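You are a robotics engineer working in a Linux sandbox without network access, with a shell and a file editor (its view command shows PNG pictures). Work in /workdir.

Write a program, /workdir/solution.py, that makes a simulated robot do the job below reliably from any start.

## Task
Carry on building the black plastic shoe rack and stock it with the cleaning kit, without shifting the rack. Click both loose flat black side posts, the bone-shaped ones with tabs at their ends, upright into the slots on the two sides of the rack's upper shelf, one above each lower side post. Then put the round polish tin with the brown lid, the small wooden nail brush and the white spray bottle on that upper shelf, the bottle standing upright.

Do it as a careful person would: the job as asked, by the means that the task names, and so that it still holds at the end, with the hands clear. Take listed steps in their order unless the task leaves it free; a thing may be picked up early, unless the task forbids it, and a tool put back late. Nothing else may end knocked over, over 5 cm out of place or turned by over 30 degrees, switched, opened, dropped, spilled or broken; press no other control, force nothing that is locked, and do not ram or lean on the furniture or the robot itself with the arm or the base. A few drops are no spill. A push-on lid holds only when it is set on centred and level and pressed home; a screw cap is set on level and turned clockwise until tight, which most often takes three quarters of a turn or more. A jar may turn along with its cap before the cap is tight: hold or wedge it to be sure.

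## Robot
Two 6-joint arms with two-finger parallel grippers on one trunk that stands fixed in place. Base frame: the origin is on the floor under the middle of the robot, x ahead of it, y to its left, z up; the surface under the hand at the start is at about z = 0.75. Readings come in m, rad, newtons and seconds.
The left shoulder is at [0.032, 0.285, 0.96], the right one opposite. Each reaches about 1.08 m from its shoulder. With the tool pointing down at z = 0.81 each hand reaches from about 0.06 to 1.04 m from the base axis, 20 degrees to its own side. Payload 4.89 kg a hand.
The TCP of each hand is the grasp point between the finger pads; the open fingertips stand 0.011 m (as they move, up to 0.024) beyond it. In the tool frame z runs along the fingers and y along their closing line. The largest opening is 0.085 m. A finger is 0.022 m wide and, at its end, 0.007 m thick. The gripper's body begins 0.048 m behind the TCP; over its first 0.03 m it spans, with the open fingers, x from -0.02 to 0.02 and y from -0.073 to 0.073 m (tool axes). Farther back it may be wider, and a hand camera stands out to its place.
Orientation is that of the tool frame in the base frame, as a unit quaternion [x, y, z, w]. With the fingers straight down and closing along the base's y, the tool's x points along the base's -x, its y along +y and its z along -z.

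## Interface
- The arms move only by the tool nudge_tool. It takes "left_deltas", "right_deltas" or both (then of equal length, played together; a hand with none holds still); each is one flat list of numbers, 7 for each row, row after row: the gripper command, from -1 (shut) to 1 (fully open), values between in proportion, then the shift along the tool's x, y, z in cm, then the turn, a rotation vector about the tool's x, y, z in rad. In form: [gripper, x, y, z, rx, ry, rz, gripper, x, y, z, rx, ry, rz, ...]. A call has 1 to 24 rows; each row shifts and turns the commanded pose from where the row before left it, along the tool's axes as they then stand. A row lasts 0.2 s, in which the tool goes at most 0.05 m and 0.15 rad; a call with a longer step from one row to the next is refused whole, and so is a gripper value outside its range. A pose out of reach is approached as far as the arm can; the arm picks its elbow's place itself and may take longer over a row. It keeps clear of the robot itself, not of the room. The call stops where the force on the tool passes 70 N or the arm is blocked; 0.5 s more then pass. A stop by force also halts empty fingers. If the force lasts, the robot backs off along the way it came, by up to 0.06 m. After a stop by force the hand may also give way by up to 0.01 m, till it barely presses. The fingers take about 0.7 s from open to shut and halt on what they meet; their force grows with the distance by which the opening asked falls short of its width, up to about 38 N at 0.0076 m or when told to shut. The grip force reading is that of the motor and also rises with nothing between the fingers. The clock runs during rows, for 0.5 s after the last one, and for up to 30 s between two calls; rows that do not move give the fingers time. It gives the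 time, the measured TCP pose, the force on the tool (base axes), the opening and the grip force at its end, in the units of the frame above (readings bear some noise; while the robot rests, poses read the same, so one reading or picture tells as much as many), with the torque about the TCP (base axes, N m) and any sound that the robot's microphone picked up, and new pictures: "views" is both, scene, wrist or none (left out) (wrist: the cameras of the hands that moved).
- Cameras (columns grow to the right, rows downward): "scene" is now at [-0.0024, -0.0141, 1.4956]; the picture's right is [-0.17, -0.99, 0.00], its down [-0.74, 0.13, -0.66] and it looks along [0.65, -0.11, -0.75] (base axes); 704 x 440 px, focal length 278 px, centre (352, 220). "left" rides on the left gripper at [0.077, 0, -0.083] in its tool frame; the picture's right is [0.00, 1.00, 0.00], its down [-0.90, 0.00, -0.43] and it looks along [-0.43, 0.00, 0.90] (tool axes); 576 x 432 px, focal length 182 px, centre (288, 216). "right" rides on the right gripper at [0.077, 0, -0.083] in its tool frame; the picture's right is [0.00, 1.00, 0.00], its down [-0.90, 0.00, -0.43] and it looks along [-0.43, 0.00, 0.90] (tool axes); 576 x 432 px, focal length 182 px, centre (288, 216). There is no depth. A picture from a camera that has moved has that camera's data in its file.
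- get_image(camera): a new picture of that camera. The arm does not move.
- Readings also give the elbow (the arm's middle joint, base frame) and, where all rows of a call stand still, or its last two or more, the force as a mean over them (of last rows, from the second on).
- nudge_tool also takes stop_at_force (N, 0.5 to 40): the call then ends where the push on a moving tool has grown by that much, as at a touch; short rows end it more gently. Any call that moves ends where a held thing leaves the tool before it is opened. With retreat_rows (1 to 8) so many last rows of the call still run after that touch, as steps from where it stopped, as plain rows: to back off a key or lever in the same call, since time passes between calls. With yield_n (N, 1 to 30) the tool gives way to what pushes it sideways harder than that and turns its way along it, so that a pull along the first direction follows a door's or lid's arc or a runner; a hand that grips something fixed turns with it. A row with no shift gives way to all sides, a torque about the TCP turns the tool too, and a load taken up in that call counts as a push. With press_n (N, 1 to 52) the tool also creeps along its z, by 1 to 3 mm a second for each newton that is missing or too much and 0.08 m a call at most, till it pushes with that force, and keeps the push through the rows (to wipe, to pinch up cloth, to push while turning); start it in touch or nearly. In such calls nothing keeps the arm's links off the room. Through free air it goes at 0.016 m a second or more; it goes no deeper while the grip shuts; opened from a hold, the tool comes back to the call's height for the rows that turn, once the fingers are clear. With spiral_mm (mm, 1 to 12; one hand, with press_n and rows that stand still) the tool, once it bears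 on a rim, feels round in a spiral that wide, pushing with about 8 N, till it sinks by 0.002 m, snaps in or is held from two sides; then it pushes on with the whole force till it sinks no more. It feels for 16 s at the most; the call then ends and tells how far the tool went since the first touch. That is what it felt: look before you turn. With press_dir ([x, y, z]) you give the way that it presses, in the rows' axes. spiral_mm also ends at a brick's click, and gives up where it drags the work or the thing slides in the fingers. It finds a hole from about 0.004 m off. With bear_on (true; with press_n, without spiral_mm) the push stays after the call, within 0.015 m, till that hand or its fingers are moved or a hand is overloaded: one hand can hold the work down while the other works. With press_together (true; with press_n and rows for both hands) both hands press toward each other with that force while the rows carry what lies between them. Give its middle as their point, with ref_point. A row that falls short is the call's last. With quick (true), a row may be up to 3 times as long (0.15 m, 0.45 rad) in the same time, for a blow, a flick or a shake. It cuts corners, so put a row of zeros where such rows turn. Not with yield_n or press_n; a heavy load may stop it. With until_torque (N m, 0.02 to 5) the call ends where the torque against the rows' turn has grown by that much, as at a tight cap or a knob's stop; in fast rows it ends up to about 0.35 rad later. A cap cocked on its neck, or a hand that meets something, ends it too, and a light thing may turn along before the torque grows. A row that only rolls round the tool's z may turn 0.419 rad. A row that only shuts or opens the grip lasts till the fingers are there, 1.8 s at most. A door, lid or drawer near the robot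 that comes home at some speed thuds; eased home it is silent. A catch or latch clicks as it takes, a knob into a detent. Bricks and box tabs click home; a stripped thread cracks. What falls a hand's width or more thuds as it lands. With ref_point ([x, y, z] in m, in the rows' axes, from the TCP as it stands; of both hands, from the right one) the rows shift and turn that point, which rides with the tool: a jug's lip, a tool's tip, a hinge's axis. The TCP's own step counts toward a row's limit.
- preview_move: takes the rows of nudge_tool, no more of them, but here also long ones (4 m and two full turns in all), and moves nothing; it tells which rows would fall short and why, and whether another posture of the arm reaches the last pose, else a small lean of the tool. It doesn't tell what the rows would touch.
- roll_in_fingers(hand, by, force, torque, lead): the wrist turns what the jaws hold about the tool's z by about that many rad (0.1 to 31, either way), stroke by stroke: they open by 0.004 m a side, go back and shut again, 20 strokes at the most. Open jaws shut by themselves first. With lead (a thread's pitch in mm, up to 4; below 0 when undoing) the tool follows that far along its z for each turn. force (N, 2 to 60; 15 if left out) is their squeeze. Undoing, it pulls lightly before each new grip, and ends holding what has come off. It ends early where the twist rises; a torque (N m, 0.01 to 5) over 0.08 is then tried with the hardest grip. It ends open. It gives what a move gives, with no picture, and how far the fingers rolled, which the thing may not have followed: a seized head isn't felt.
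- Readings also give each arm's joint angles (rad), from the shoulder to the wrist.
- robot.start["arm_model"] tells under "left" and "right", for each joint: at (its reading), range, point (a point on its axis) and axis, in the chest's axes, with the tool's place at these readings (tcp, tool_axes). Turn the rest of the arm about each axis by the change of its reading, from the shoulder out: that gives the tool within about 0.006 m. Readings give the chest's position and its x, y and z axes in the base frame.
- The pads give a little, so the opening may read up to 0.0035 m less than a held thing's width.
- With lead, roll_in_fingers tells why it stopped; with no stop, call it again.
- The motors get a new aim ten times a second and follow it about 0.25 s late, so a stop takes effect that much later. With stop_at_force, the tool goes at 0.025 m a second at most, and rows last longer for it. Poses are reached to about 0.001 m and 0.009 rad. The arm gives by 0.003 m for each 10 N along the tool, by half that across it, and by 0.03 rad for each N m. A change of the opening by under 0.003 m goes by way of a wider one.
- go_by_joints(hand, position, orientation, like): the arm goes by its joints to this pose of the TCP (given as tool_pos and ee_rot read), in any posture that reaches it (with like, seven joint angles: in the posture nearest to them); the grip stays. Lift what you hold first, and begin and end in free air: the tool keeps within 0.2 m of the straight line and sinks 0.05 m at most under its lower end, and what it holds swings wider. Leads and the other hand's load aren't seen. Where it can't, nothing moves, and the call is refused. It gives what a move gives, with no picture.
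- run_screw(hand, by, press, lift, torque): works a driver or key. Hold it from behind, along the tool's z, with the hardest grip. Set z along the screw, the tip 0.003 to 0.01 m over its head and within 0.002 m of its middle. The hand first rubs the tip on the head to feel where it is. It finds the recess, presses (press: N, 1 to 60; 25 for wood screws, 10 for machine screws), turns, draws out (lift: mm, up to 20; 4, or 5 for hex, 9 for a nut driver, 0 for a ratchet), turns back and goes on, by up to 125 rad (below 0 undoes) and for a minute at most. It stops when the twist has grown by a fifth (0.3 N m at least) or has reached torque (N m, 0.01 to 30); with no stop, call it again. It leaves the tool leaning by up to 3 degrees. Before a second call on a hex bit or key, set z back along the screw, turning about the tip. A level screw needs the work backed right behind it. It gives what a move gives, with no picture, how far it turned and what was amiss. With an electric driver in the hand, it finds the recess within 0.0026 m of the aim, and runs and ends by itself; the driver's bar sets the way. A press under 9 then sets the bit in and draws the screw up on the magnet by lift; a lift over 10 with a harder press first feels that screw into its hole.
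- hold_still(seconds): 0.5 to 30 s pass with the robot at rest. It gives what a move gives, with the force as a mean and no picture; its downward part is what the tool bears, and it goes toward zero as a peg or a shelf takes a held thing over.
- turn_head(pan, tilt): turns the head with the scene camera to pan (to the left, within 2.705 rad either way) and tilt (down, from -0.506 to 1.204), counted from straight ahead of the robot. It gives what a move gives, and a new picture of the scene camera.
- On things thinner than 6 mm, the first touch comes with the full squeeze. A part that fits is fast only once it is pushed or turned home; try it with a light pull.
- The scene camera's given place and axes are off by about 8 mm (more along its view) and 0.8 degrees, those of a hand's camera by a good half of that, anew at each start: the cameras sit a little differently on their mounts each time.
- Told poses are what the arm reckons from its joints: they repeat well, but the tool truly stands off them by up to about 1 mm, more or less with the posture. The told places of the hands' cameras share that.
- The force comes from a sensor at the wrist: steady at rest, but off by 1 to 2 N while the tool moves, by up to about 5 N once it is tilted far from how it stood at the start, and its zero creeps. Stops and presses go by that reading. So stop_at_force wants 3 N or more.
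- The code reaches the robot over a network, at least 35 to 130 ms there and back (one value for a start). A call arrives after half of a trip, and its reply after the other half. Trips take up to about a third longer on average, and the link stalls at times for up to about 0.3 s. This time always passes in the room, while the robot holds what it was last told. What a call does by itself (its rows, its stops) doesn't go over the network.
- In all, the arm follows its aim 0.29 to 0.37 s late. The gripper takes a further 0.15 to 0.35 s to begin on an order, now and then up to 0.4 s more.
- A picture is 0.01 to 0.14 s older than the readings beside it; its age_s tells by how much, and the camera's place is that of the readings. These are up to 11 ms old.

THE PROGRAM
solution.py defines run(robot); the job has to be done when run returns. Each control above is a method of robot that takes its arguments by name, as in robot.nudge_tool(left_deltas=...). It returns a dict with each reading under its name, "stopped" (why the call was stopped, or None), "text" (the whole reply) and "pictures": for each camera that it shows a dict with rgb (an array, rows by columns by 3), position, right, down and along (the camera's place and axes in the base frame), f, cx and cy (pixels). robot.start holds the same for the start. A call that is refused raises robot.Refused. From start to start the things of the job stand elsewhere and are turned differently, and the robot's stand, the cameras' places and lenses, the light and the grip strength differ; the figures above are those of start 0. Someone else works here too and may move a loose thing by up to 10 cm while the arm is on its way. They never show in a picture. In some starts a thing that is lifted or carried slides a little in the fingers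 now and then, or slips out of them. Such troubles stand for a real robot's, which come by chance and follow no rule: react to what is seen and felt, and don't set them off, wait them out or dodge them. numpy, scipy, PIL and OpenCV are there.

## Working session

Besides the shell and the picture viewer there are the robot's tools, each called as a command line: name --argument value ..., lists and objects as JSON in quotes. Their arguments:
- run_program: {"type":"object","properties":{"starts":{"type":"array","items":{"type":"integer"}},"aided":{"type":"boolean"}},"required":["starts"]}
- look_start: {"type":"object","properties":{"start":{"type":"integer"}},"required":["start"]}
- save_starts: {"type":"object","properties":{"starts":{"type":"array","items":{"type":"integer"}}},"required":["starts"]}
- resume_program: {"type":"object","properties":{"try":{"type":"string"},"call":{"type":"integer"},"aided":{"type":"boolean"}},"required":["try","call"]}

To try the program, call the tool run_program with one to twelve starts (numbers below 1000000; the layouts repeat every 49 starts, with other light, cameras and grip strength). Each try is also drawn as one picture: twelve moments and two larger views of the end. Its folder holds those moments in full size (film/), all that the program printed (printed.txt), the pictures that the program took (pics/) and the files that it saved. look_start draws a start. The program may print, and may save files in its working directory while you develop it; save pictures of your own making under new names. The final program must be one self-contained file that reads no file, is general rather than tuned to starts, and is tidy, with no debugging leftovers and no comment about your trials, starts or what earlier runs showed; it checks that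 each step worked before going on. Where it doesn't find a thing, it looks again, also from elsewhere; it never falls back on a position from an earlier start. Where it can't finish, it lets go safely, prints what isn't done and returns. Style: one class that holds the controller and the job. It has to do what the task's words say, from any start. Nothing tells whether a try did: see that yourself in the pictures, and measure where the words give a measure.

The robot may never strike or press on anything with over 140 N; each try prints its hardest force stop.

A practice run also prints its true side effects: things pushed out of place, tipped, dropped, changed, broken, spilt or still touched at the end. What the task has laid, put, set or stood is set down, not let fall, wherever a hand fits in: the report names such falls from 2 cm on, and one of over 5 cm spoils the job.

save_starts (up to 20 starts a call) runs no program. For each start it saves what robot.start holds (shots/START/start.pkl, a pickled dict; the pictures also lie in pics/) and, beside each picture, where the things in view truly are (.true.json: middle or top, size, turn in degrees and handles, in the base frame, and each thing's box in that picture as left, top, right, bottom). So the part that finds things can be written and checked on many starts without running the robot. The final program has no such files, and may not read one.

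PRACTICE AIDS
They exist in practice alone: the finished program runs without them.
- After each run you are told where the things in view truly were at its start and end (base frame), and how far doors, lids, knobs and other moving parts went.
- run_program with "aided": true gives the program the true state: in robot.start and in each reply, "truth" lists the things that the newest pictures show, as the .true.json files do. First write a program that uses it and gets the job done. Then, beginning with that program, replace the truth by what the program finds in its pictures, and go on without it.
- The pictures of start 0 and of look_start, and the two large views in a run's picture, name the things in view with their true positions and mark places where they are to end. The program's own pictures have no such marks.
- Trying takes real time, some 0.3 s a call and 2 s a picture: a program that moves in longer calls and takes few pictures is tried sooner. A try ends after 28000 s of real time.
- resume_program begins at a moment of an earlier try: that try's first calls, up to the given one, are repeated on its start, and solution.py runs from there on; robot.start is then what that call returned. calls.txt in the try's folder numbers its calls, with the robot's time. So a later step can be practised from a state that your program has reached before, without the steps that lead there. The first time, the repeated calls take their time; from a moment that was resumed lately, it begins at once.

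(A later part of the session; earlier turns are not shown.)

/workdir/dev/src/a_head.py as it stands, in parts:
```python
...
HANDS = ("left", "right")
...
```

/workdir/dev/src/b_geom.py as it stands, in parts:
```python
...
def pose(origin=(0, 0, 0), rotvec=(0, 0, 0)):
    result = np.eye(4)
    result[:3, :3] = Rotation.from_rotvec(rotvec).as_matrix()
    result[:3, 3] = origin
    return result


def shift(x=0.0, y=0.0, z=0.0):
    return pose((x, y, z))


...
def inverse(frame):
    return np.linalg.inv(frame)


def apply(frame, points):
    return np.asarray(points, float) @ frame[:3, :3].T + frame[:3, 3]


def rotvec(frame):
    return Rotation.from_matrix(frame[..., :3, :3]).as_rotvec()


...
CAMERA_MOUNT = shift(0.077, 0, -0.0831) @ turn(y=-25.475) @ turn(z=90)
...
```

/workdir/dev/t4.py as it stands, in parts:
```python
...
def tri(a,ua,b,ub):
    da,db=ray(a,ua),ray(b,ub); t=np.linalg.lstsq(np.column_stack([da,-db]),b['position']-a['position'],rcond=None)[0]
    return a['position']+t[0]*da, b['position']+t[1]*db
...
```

View /workdir/dev/v.png

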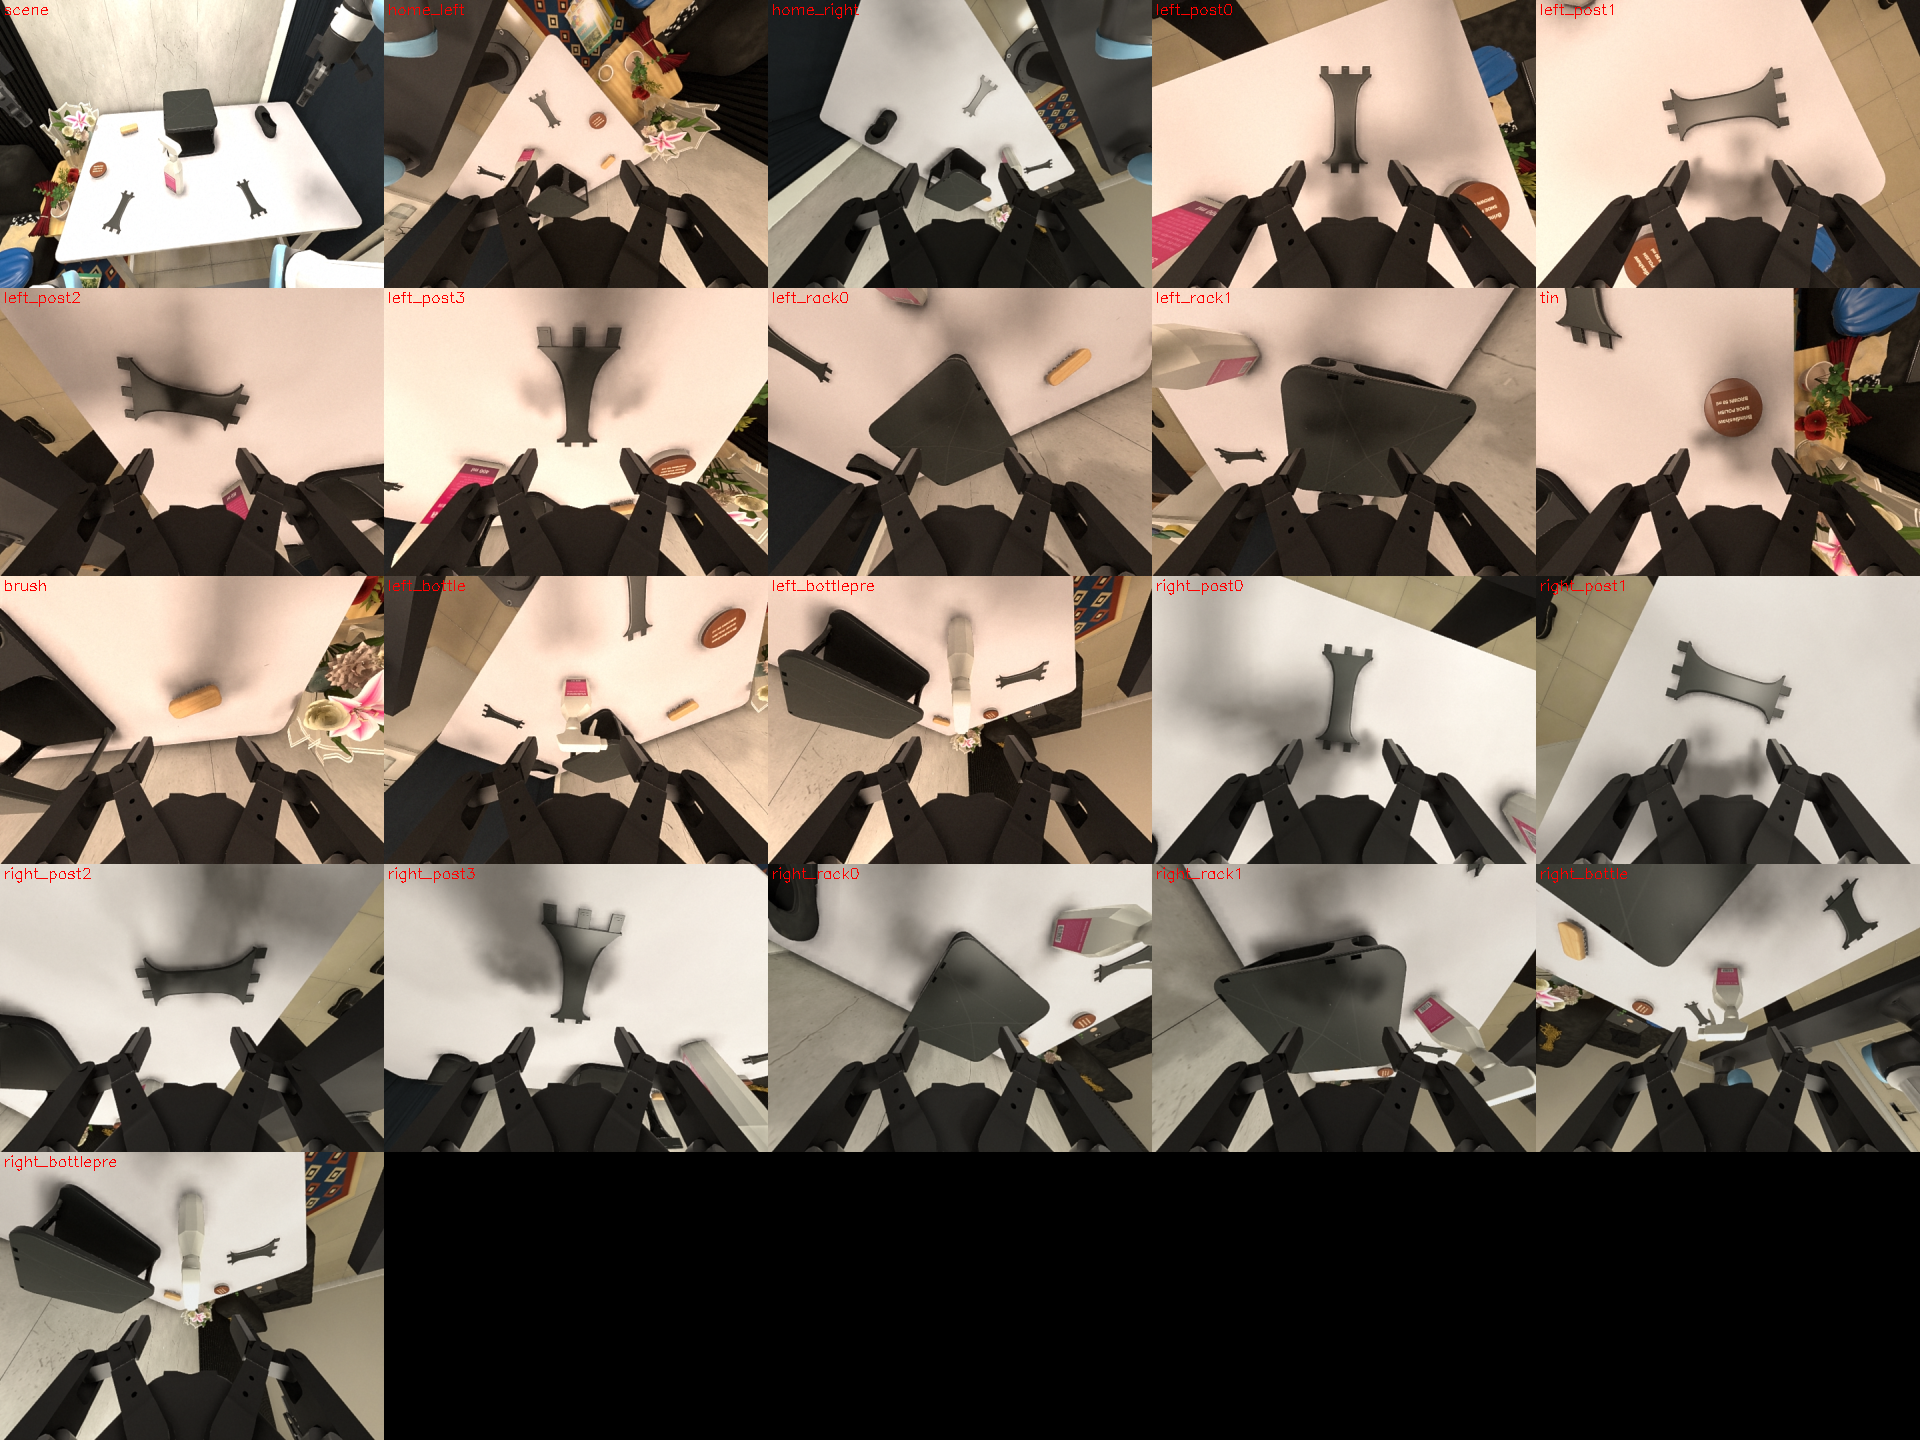

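```bash
cd /workdir/dev/src && cat > d_vision.py <<'E'

# ---------------------------------------------------------------- pictures

def make_view(picture, error=np.eye(4)):
    """A picture with its camera's pose, corrected by how the camera truly sits on its mount."""
    told = np.eye(4)
    told[:3] = np.column_stack([picture[k] for k in ("right", "down", "along", "position")])
    told = pose(told[:3, 3], rotvec(told))
    rgb = np.asarray(picture["rgb"], np.float32)
    return dict(rgb=rgb, grey=rgb.mean(2), camera=told @ error, tool=told @ inverse(CAMERA_MOUNT),
                focal=picture["f"], centre=np.array([picture["cx"], picture["cy"]]) - 0.5,
                hidden=np.zeros(rgb.shape[:2], np.uint8))


def project(view, points):
    local = apply(inverse(view["camera"]), points)
    return view["centre"] + view["focal"] * local[..., :2] / np.maximum(local[..., 2:], 0.005)


def lift(view, pixels, height):
    """Where the rays through some pixels meet a level plane."""
    flat = (np.asarray(pixels, float) - view["centre"]) / view["focal"]
    rays = np.concatenate([flat, np.ones_like(flat[..., :1])], -1) @ view["camera"][:3, :3].T
    return view["camera"][:3, 3] + rays * (height - view["camera"][2, 3]) / np.minimum(rays[..., 2:], -0.05)


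def sample(image, pixels, outside=0):
    pixels = np.asarray(pixels, np.float32)
    return cv2.remap(image, pixels[..., 0], pixels[..., 1], cv2.INTER_LINEAR,
                     borderMode=cv2.BORDER_CONSTANT, borderValue=(outside,) * 3)


def in_sight(view, pixels):
    return sample(view["hidden"], np.reshape(pixels, (1, -1, 2)), outside=255).reshape(np.shape(pixels)[:-1]) < 128


def edge_points(view, frame, edges, spacing=2.0):
    """Points along some edges of a model, with the picture direction that points out of it."""
    ends = project(view, apply(frame, edges))
    run = ends[:, 1] - ends[:, 0]
    length = np.linalg.norm(run, axis=1) + 1e-9
    counts = np.clip(np.round(length / spacing), 0, 80).astype(int)
    which = np.repeat(np.arange(len(edges)), counts)
    share = ((np.arange(len(which)) - np.repeat(np.cumsum(counts) - counts, counts) + 0.5) / counts[which])[:, None]
    points = edges[which, 0] * (1 - share) + edges[which, 1] * share
    return points, (run[:, ::-1] * [1, -1] / length[:, None])[which]


def outline(view, frame, parts):
    """Points on the silhouette of a body made of convex parts, and their outward directions."""
    edges, hulls = [], []
    for part in parts:
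        pixels = project(view, apply(frame, part))
        order = cv2.convexHull(pixels.astype(np.float32), clockwise=False, returnPoints=False)[:, 0]
        edges.append(np.stack([part[order], part[np.roll(order, -1)]], 1))
        hulls.append(pixels[order])
    points, normals = edge_points(view, frame, np.concatenate(edges))
    probes = project(view, apply(frame, points)) + 0.6 * normals
    free = np.ones(len(points), bool)
    for hull in hulls:
        outward = (np.roll(hull, -1, 0) - hull)[:, ::-1] * [1, -1]
        free &= (probes @ outward.T - np.sum(hull * outward, 1) > 0).any(1)
    return points[free], normals[free]


def edge_profiles(image, pixels, normals, reach):
    """The rise of the picture per pixel outward, at half-pixel steps along each normal."""
    steps = np.arange(-reach - 0.5, reach + 0.6, 0.5)
    line = pixels[:, None] + steps[:, None] * normals[:, None]
    aside = 0.7 * (normals[:, ::-1] * [1, -1])[:, None]
    values = sum(sample(image, line + k * aside) for k in (-1, 0, 1)) / 3
    return steps[1:-1], values[:, 2:] - values[:, :-2]


def find_edges(image, pixels, normals, reach, polarity):
    """For each point the offset of the best edge along its normal, and that edge's strength."""
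    steps, rise = edge_profiles(image, pixels, normals, reach)
    rise = rise * polarity if polarity else np.abs(rise)
    rise = rise.reshape(len(pixels), len(steps), -1).mean(2)
    peaks = (rise[:, 1:-1] >= rise[:, :-2]) & (rise[:, 1:-1] > rise[:, 2:])
    liking = peaks * np.sqrt(np.maximum(rise[:, 1:-1], 0)) * np.exp(-0.5 * (steps[1:-1] / reach) ** 2)
    at, rows = liking.argmax(1) + 1, np.arange(len(pixels))
    before, peak, after = (rise[rows, at + k] for k in (-1, 0, 1))
    offsets = steps[at] + 0.25 * (after - before) / np.maximum(2 * peak - before - after, 1e-3)
    return np.clip(offsets, -reach, reach), np.where(liking.max(1) > 0, peak, 0)


def fit(view, frame, shape, slack, reaches=(6, 4, 3, 2, 2), polarity=1, image="grey", faint=5.0):
    """Moves a model till its outline lies on the picture's edges.

    shape is a list of convex parts or an array of edges.  slack tells how far the pose may be off
    along and about the model's own axes (m, degrees).  polarity is 1 for a thing darker than its
    ground and 0 where that is not known.  Returns the pose and the share of the outline found.
    """
    scale = np.concatenate([slack[:3], np.radians(slack[3:]), [0.3]])
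    origin, amounts, support = frame, np.zeros(7), 0.0

    def moved(values):
        return origin @ pose(values[:3] * scale[:3], values[3:6] * scale[3:6])

    for reach in reaches:
        points, normals = (outline if isinstance(shape, list) else edge_points)(view, frame, shape)
        if len(points) < 8:
            return origin, 0.0
        pixels = project(view, apply(frame, points))
        seen = in_sight(view, pixels)
        if seen.sum() < max(8, 0.25 * len(points)):
            return origin, 0.0
        points, normals, pixels = points[seen], normals[seen], pixels[seen]
        offsets, strength = find_edges(view[image], pixels, normals, reach, polarity)
        found = np.clip(strength / faint - 0.5, 0, 1)
        targets = np.sum(pixels * normals, 1) + offsets

        def misfit(values):
            return np.sum(project(view, apply(moved(values), points)) * normals, 1) + values[6] * scale[6] - targets

        for spread in (reach, reach / 2, reach / 4):
            errors = misfit(amounts)
            slopes = np.column_stack([(misfit(amounts + 0.01 * e) - errors) / 0.01 for e in np.eye(7)])
            weights = found / (1 + (errors / spread) ** 2) ** 2 / max(spread, 0.5) ** 2
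            amounts = amounts - np.linalg.solve((slopes.T * weights) @ slopes + np.eye(7),
                                                (slopes.T * weights) @ errors + amounts)
        frame = moved(amounts)
        support = float(np.mean(found * (np.abs(misfit(amounts)) < 1.0)))
    return frame, support

E
cat > ../lib.py <<'E'
import glob,pickle,os,sys
from PIL import Image
def load_src(*names):
    return ''.join(open('/workdir/dev/src/'+n).read() for n in names)
PARTS=[os.path.basename(f) for f in sorted(glob.glob('/workdir/dev/src/[a-z]_*.py'))]
exec(compile(load_src(*PARTS),'sol','exec'))
np.set_printoptions(precision=3,suppress=True,linewidth=170)
def L(f): return pickle.load(open(f,'rb'))
def datasets(): return {int(f.split('start')[1].split('/')[0]):L(f) for f in sorted(glob.glob('/workdir/runs/01[12]_start*/data.pkl'))}
def save(im,f='/workdir/dev/v.png'): Image.fromarray(im).save(f)
def mont(ims,cols):
    h=max(i.shape[0] for i in ims); w=max(i.shape[1] for i in ims)
    M=np.zeros(((len(ims)+cols-1)//cols*h,cols*w,3),np.uint8)
    for i,im in enumerate(ims): M[i//cols*h:i//cols*h+im.shape[0],i%cols*w:i%cols*w+im.shape[1]]=im
    return M
def draw(view,items,S=2,crop=None,g=0.7,text='',size=None):
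    """items: list of (frame,shape,colour)"""
    im=(255*(np.clip(view['rgb'],0,255)/255)**g).astype(np.uint8)
    pts=[]
    for fr,sh,col in items:
        p,n=(outline if isinstance(sh,list) else edge_points)(view,fr,sh); pts.append((project(view,apply(fr,p)),col))
    if crop=='auto':
        a=np.vstack([p for p,_ in pts]); c=(a.min(0)+a.max(0))/2; r=np.ptp(a,axis=0).max()/2*1.15+5
        crop=[int(c[0]-r),int(c[1]-r),int(c[0]-r)+int(2*r),int(c[1]-r)+int(2*r)]
    if crop is None: crop=[0,0,im.shape[1],im.shape[0]]
    if size: S=size/(crop[2]-crop[0])
    M=np.array([[S,0,(0.5-crop[0])*S-0.5],[0,S,(0.5-crop[1])*S-0.5]])
    im=cv2.warpAffine(im,M,(int(round((crop[2]-crop[0])*S)),int(round((crop[3]-crop[1])*S))),flags=cv2.INTER_CUBIC)
    for p,col in pts:
        for u in p@M[:,:2].T+M[:,2]:
            if np.abs(u).max()<1e4: cv2.circle(im,(int(round(u[0])),int(round(u[1]))),1 if S>2.5 else 0,col,-1)
    cv2.putText(im,text,(3,14),0,0.45,(255,0,0),1)
    return im
def rectify(view,frame,w,h,res,g=0.7):
    u=(np.arange(w)-w/2+0.5)*res; v=-(np.arange(h)-h/2+0.5)*res
    X=np.stack([*np.meshgrid(u,v),np.zeros((h,w))],-1); uv=project(view,apply(frame,X)).astype(np.float32)
    im=cv2.remap(view['rgb'],uv[...,0],uv[...,1],cv2.INTER_CUBIC)
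    return (255*(np.clip(im,0,255)/255)**g).astype(np.uint8)
def grid(im,res,step=0.01):
    im=im.copy(); h,w=im.shape[:2]; ov=im.copy(); n=step/res
    for k in range(-40,41):
        x=int(round(w/2+k*n-0.5)); y=int(round(h/2-k*n-0.5)); c=(0,255,0) if k==0 else (255,0,0)
        if 0<=x<w: cv2.line(ov,(x,0),(x,h),c,1); cv2.putText(im,str(int(round(k*step*1000))),(x+2,12),0,0.4,(255,255,0),1)
        if 0<=y<h: cv2.line(ov,(0,y),(w,y),c,1); cv2.putText(im,str(int(round(k*step*1000))),(2,y-2),0,0.4,(255,255,0),1)
    return cv2.addWeighted(im,0.75,ov,0.25,0)
def d6(a,b):
    D=inverse(a)@b; return np.concatenate([D[:3,3]*1000,np.degrees(rotvec(D))])
E
cat > ../cal1.py <<'E'
from lib import *
D=datasets()
# initial finger edges from a picture, with a guessed tool x for each end
cam=CAMERA_MOUNT@shift(0.0021,-0.0019,0)
v0=dict(camera=cam,focal=182.5,centre=np.array([288,216.]))
def at(u,v,x):
    r=cam[:3,:3]@[(u-288)/182.5,(v-216)/182.5,1]; return cam[:3,3]+r*(x-cam[0,3])/r[0]
S=[((198.5,258,.011),(203,252.5,.011)),((205.5,251,.011),(216,251,.011)),((217.5,253,.009),(221,271,-.007)),((220,279,-.011),(197,329,-.011)),
((162,300,.0075),(185,270,.0075)),((115,322,.0075),(136,316.5,.0075)),((20,388,.0135),(69,335,.0135)),((202,392,.015),(185.5,342,.015)),
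((240.5,363,.02),(262,363,.02)),((265,363.5,.02),(286,370.5,.02)),((206,391,.03),(218,380,.03)),((221,378,.03),(235,372,.03))]
E0=np.array([[at(*a),at(*b)] for a,b in S])
def both(E): return np.concatenate([E,(E*[1,-1,1])[:,::-1]])
def calibrate(v,E):
    edges=apply(inverse(CAMERA_MOUNT),both(E))
    best=None
    for dx in np.arange(-6,7,3)*1e-3:
      for dy in np.arange(-6,7,3)*1e-3:
        f,s=fit(v,v['camera']@shift(dx,dy),edges,[.003]*3+[.1]*3,(8,5,3),faint=12)
        if best is None or s>best[1]: best=f,s
    f,s=fit(v,best[0],edges,[.003]*3+[.3]*3,(3,2,2),faint=12)
    return inverse(f)@v['camera'],s,f,edges
if __name__=='__main__':
  print(E0*1000)
  ims=[];out={}
  for s,d in D.items():
    for h in HANDS:
        v=make_view(d[h+'_post1']); err,sup,f,edges=calibrate(v,E0); out[s,h]=err
        print(s,h,d6(np.eye(4),err),round(sup,2))
        if len(ims)<4: ims.append(draw(v,[(f,edges,(255,0,0))],1.6,[0,200,576,432]))
  save(mont(ims,2)); pickle.dump(out,open('cal0.pkl','wb'))
E
cd ..; python3 cal1.py | tail -24
```

```text
0 left [-0.174 -0.109  2.362 -0.126 -0.154 -0.151] 0.49
0 right [-3.828  3.688 -7.246 -0.615  0.053 -0.037] 0.54
8 left [ 0.96   4.04   3.322 -0.375 -0.069 -0.195] 0.35
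8 right [ 0.709 -3.015  4.891 -0.822  0.093  0.107] 0.57
1 left [ 4.51  -3.524  4.368  0.03  -0.103  0.676] 0.44
1 right [-4.577 -5.     1.722 -0.439 -0.044 -0.266] 0.4
11 left [-3.523  3.591 -7.129 -0.415  0.055 -0.23 ] 0.48
11 right [  0.731   1.136 -10.335   0.123   0.238   0.018] 0.51
13 left [-1.767 -1.789 -7.998  0.606 -0.114  0.092] 0.55
13 right [ 2.523  0.151 -1.765 -0.074 -0.125  0.236] 0.55
15 left [-3.175 -2.346  1.278 -0.238  0.75   0.156] 0.56
15 right [ 0.302 -0.508 -1.152  0.253  0.338 -0.029] 0.54
17 left [-2.58  -3.426 -5.046  0.251  0.451 -0.251] 0.6
17 right [ 0.375  2.131 -5.375 -0.56   0.031 -0.192] 0.56
21 left [-0.795  1.415 -5.698  0.004 -0.203  0.393] 0.58
21 right [-4.266 -1.353  1.96  -0.167  0.266 -0.459] 0.53
23 left [ 1.589  2.833 -0.29  -0.504  0.382  0.024] 0.57
23 right [-7.706  1.924 -1.118 -0.228  0.656 -0.382] 0.58
3 left [-2.852 -1.052 -1.864 -0.13   0.602 -0.129] 0.62
3 right [-0.628 -3.249 -2.8    0.001  0.087 -0.15 ] 0.52
41 left [ 7.709  1.66  -1.807 -0.382 -0.572  0.311] 0.59
41 right [-1.453 -0.082 -2.52  -0.296  0.086 -0.084] 0.54
45 left [-4.487 -0.491  3.014 -0.053 -0.15  -0.484] 0.5
45 right [-0.644  1.784  0.086 -0.266 -0.068 -0.214] 0.53
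```

View /workdir/dev/v.png

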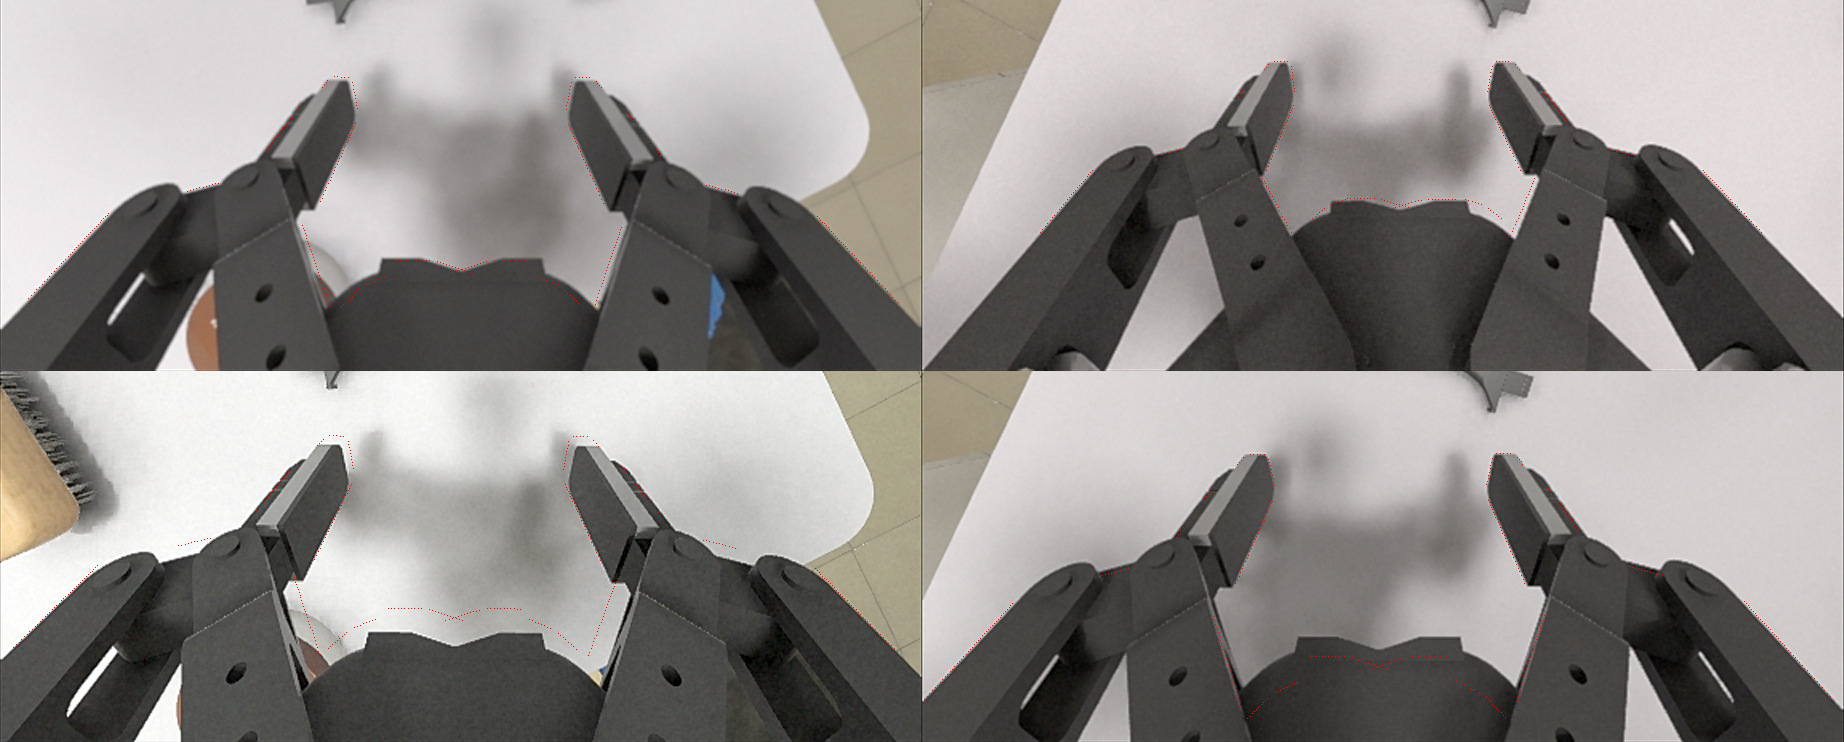

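```bash
cd /workdir/dev; cat src/a_head.py src/b_geom.py src/c_shapes_min.py
```

```text
"""Clicks two side posts into a shoe rack's upper shelf and stocks it with the cleaning kit.

Poses are 4x4 matrices in the base frame, lengths are in metres.  Things are found coarsely
by colour and then measured by fitting the outline of a shape model to a close picture.
"""
import itertools

import cv2
import numpy as np
from scipy.spatial.transform import Rotation

HANDS = ("left", "right")
SIDE = {"left": 1, "right": -1}
TABLE_Z = 0.75
SHELF_Z = TABLE_Z + 0.165
FULL_OPENING = 0.085


# ---------------------------------------------------------------- poses

def pose(origin=(0, 0, 0), rotvec=(0, 0, 0)):
    result = np.eye(4)
    result[:3, :3] = Rotation.from_rotvec(rotvec).as_matrix()
    result[:3, 3] = origin
    return result


def shift(x=0.0, y=0.0, z=0.0):
    return pose((x, y, z))


def turn(x=0.0, y=0.0, z=0.0):
    """A turn by a rotation vector given in degrees."""
    return pose(rotvec=np.radians([x, y, z]))


def inverse(frame):
    return np.linalg.inv(frame)


def apply(frame, points):
    return np.asarray(points, float) @ frame[:3, :3].T + frame[:3, 3]


def rotvec(frame):
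    return Rotation.from_matrix(frame[..., :3, :3]).as_rotvec()


def heading(frame):
    """The direction of a frame's x axis on the table, in degrees."""
    return np.degrees(np.arctan2(frame[1, 0], frame[0, 0]))


def distance(a, b):
    return np.linalg.norm(a[:3, 3] - b[:3, 3])


def angle(a, b):
    return np.degrees(np.linalg.norm(rotvec(inverse(a) @ b)))


def pointing(yaw=0.0, lean=0.0, roll=0.0):
    """Fingers down with the camera behind them, leaning forward and sideways, facing yaw."""
    return turn(z=yaw) @ turn(x=roll) @ turn(y=180 - lean)


def sweep(start, goal, vias=(), winding=0, span=(0.0, 1.0), step=0.025):
    """Poses from start to goal by way of some points.

    The turn is made over the given span of the way, with so many extra turns about the vertical.
    """
    corners = np.array([start[:3, 3], *vias, goal[:3, 3]])
    along = np.concatenate([[0], np.cumsum(np.linalg.norm(np.diff(corners, axis=0), axis=1) + 1e-9)])
    change = Rotation.from_matrix(goal[:3, :3] @ start[:3, :3].T)
    _, _, z, w = change.as_quat(canonical=True)
    twist = 2 * np.arctan2(z, w) + 2 * np.pi * winding
    swing = (Rotation.from_rotvec([0, 0, -twist]) * change).as_rotvec()
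    fine = np.linspace(0, 1, 101)
    turned = np.clip((fine - span[0]) / (span[1] - span[0]), 0, 1)
    effort = np.concatenate([[0], np.cumsum(np.hypot(np.diff(fine) * along[-1], np.diff(turned) * (abs(twist) + np.linalg.norm(swing)) * 0.3))])
    done = np.interp(np.linspace(0, effort[-1], int(effort[-1] / step) + 2), effort, fine)
    turned = np.interp(done, fine, turned)[:, None]
    poses = np.tile(np.eye(4), (len(done), 1, 1))
    poses[:, :3, :3] = (Rotation.from_rotvec(turned * [0, 0, twist])
                        * Rotation.from_rotvec(turned * swing)).as_matrix() @ start[:3, :3]
    poses[:, :3, 3] = np.column_stack([np.interp(done * along[-1], along, c) for c in corners.T])
    return poses


# ---------------------------------------------------------------- the arms

JOINT_RANGE = np.array([[-2.9, -1.6, 0.22, -1.05, 0.2, -2.98], [2.9, 1.9, 2.75, 4.65, 2.9, 2.98]])
CAMERA_MOUNT = shift(0.077, 0, -0.0831) @ turn(y=-25.475) @ turn(z=90)


def fingertip(opening):
    """How far the fingertips stand beyond the tool point."""
    return 0.0243 - 0.0133 * (opening / FULL_OPENING) ** 2.2


def hand_balls(opening):
    """Balls (x, y, z, radius) that enclose the hand, in the tool frame; the first four are the pads."""
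    tip, half = fingertip(opening), opening / 2
    pairs = [(half + 0.003, tip - 0.009, 0.011), (half + 0.004, tip - 0.026, 0.012),
             (half + 0.013, tip - 0.048, 0.018), (0.03 + half * 0.55, -0.063, 0.023)]
    fingers = [(0, side * y, z, radius) for y, z, radius in pairs for side in (1, -1)]
    body = [(0, 0, z, 0.042) for z in (-0.088, -0.12, -0.16, -0.2, -0.24, -0.27)]
    return np.array(fingers + body + [(0.079, 0, -0.088, 0.027), (0.05, 0, -0.11, 0.022)])


def solve_arm(hand, poses):
    """Joint angles for some tool poses, and balls (x, y, z, radius) that enclose the arm there."""
    mirror = np.array([1, -SIDE[hand], 1])
    base, up = np.array([0.06, -0.42, 0.96]), np.array([0, 0, 1.0])
    x_axis, z_axis, point = (poses[:, :3, i] * mirror for i in (0, 2, 3))
    wrist = point - 0.242 * z_axis - base
    pan = np.arctan2(wrist[:, 1], wrist[:, 0]) - np.arcsin(
        np.minimum(1, 0.134 / np.hypot(wrist[:, 0], wrist[:, 1])))
    out = np.column_stack([np.cos(pan), np.sin(pan), 0 * pan])
    across = np.cross(up, out)
    bend = np.arccos(np.clip(np.sum(z_axis * across, 1), -0.9999, 0.9999))
    link = np.cross(z_axis, across) / np.sin(bend)[:, None]
    hinge = wrist - 0.1 * link
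    reach, height = np.sum(hinge * out, 1), hinge[:, 2]
    cosine = (reach ** 2 + height ** 2 - 0.425 ** 2 - 0.392 ** 2) / (2 * 0.425 * 0.392)
    elbow = np.arccos(np.clip(cosine, -1, 1)) - np.maximum(cosine - 1, 0)
    lift = np.arctan2(reach, height) - np.arctan2(0.392 * np.sin(elbow), 0.425 + 0.392 * np.cos(elbow))
    tip = (lift + elbow + np.arctan2(link[:, 2], np.sum(link * out, 1)) + 1.3) % (2 * np.pi) - 1.3
    roll = np.arctan2(np.sum(np.cross(x_axis, link) * z_axis, 1), -np.sum(link * x_axis, 1))
    knee = 0.425 * (np.sin(lift)[:, None] * out + np.cos(lift)[:, None] * up)
    balls = [(wrist - d * link, 0.046) for d in (0.05, 0.1, 0.135)]
    balls += [(hinge - d * across, 0.047) for d in (0.045, 0.09, 0.135, 0.165)]
    balls += [(t * knee + (1 - t) * (hinge - 0.134 * across), 0.052) for t in np.arange(1, 7) / 7]
    balls += [(knee, 0.07)] + [(t * knee + 0.138 * across, 0.07) for t in (1, 0.8, 0.6, 0.4)]
    balls = [np.column_stack([(centre + base) * mirror, np.full(len(pan), r)]) for centre, r in balls]
    return np.column_stack([pan, lift, elbow, tip, bend, roll]), np.stack(balls, 1)


def place_balls(poses, balls):
    centres = np.einsum("nij,kj->nki", poses[:, :3, :3], balls[:, :3]) + poses[:, None, :3, 3]
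    return np.concatenate([centres, np.broadcast_to(balls[:, 3:], centres.shape[:2] + (1,))], 2)


def gap_to_box(balls, frame, low, high):
    """Distance from each ball's surface to a box given by two corners in its own frame."""
    local = apply(inverse(frame), balls[..., :3])
    beyond = np.maximum(np.subtract(low, local), local - high)
    return np.linalg.norm(np.maximum(beyond, 0), axis=-1) + np.minimum(beyond.max(-1), 0) - balls[..., 3]

BOXES = {
    "rack": [((-0.126, -0.127, -0.165), (0.126, 0.127, 0.0))],
    "post": [((-0.08, -0.039, -0.008), (0.08, 0.039, 0.0))],
    "tin": [((-0.039, -0.039, 0.0), (0.039, 0.039, 0.023))],
    "brush": [((-0.048, -0.018, 0.0), (0.048, 0.018, 0.034))],
    "bottle": [((-0.04, -0.026, 0.0), (0.04, 0.026, 0.17)), ((-0.058, -0.016, 0.17), (0.058, 0.016, 0.246))],
}
BALLS = {}
def kind(name):
    return name.split()[-1]
```

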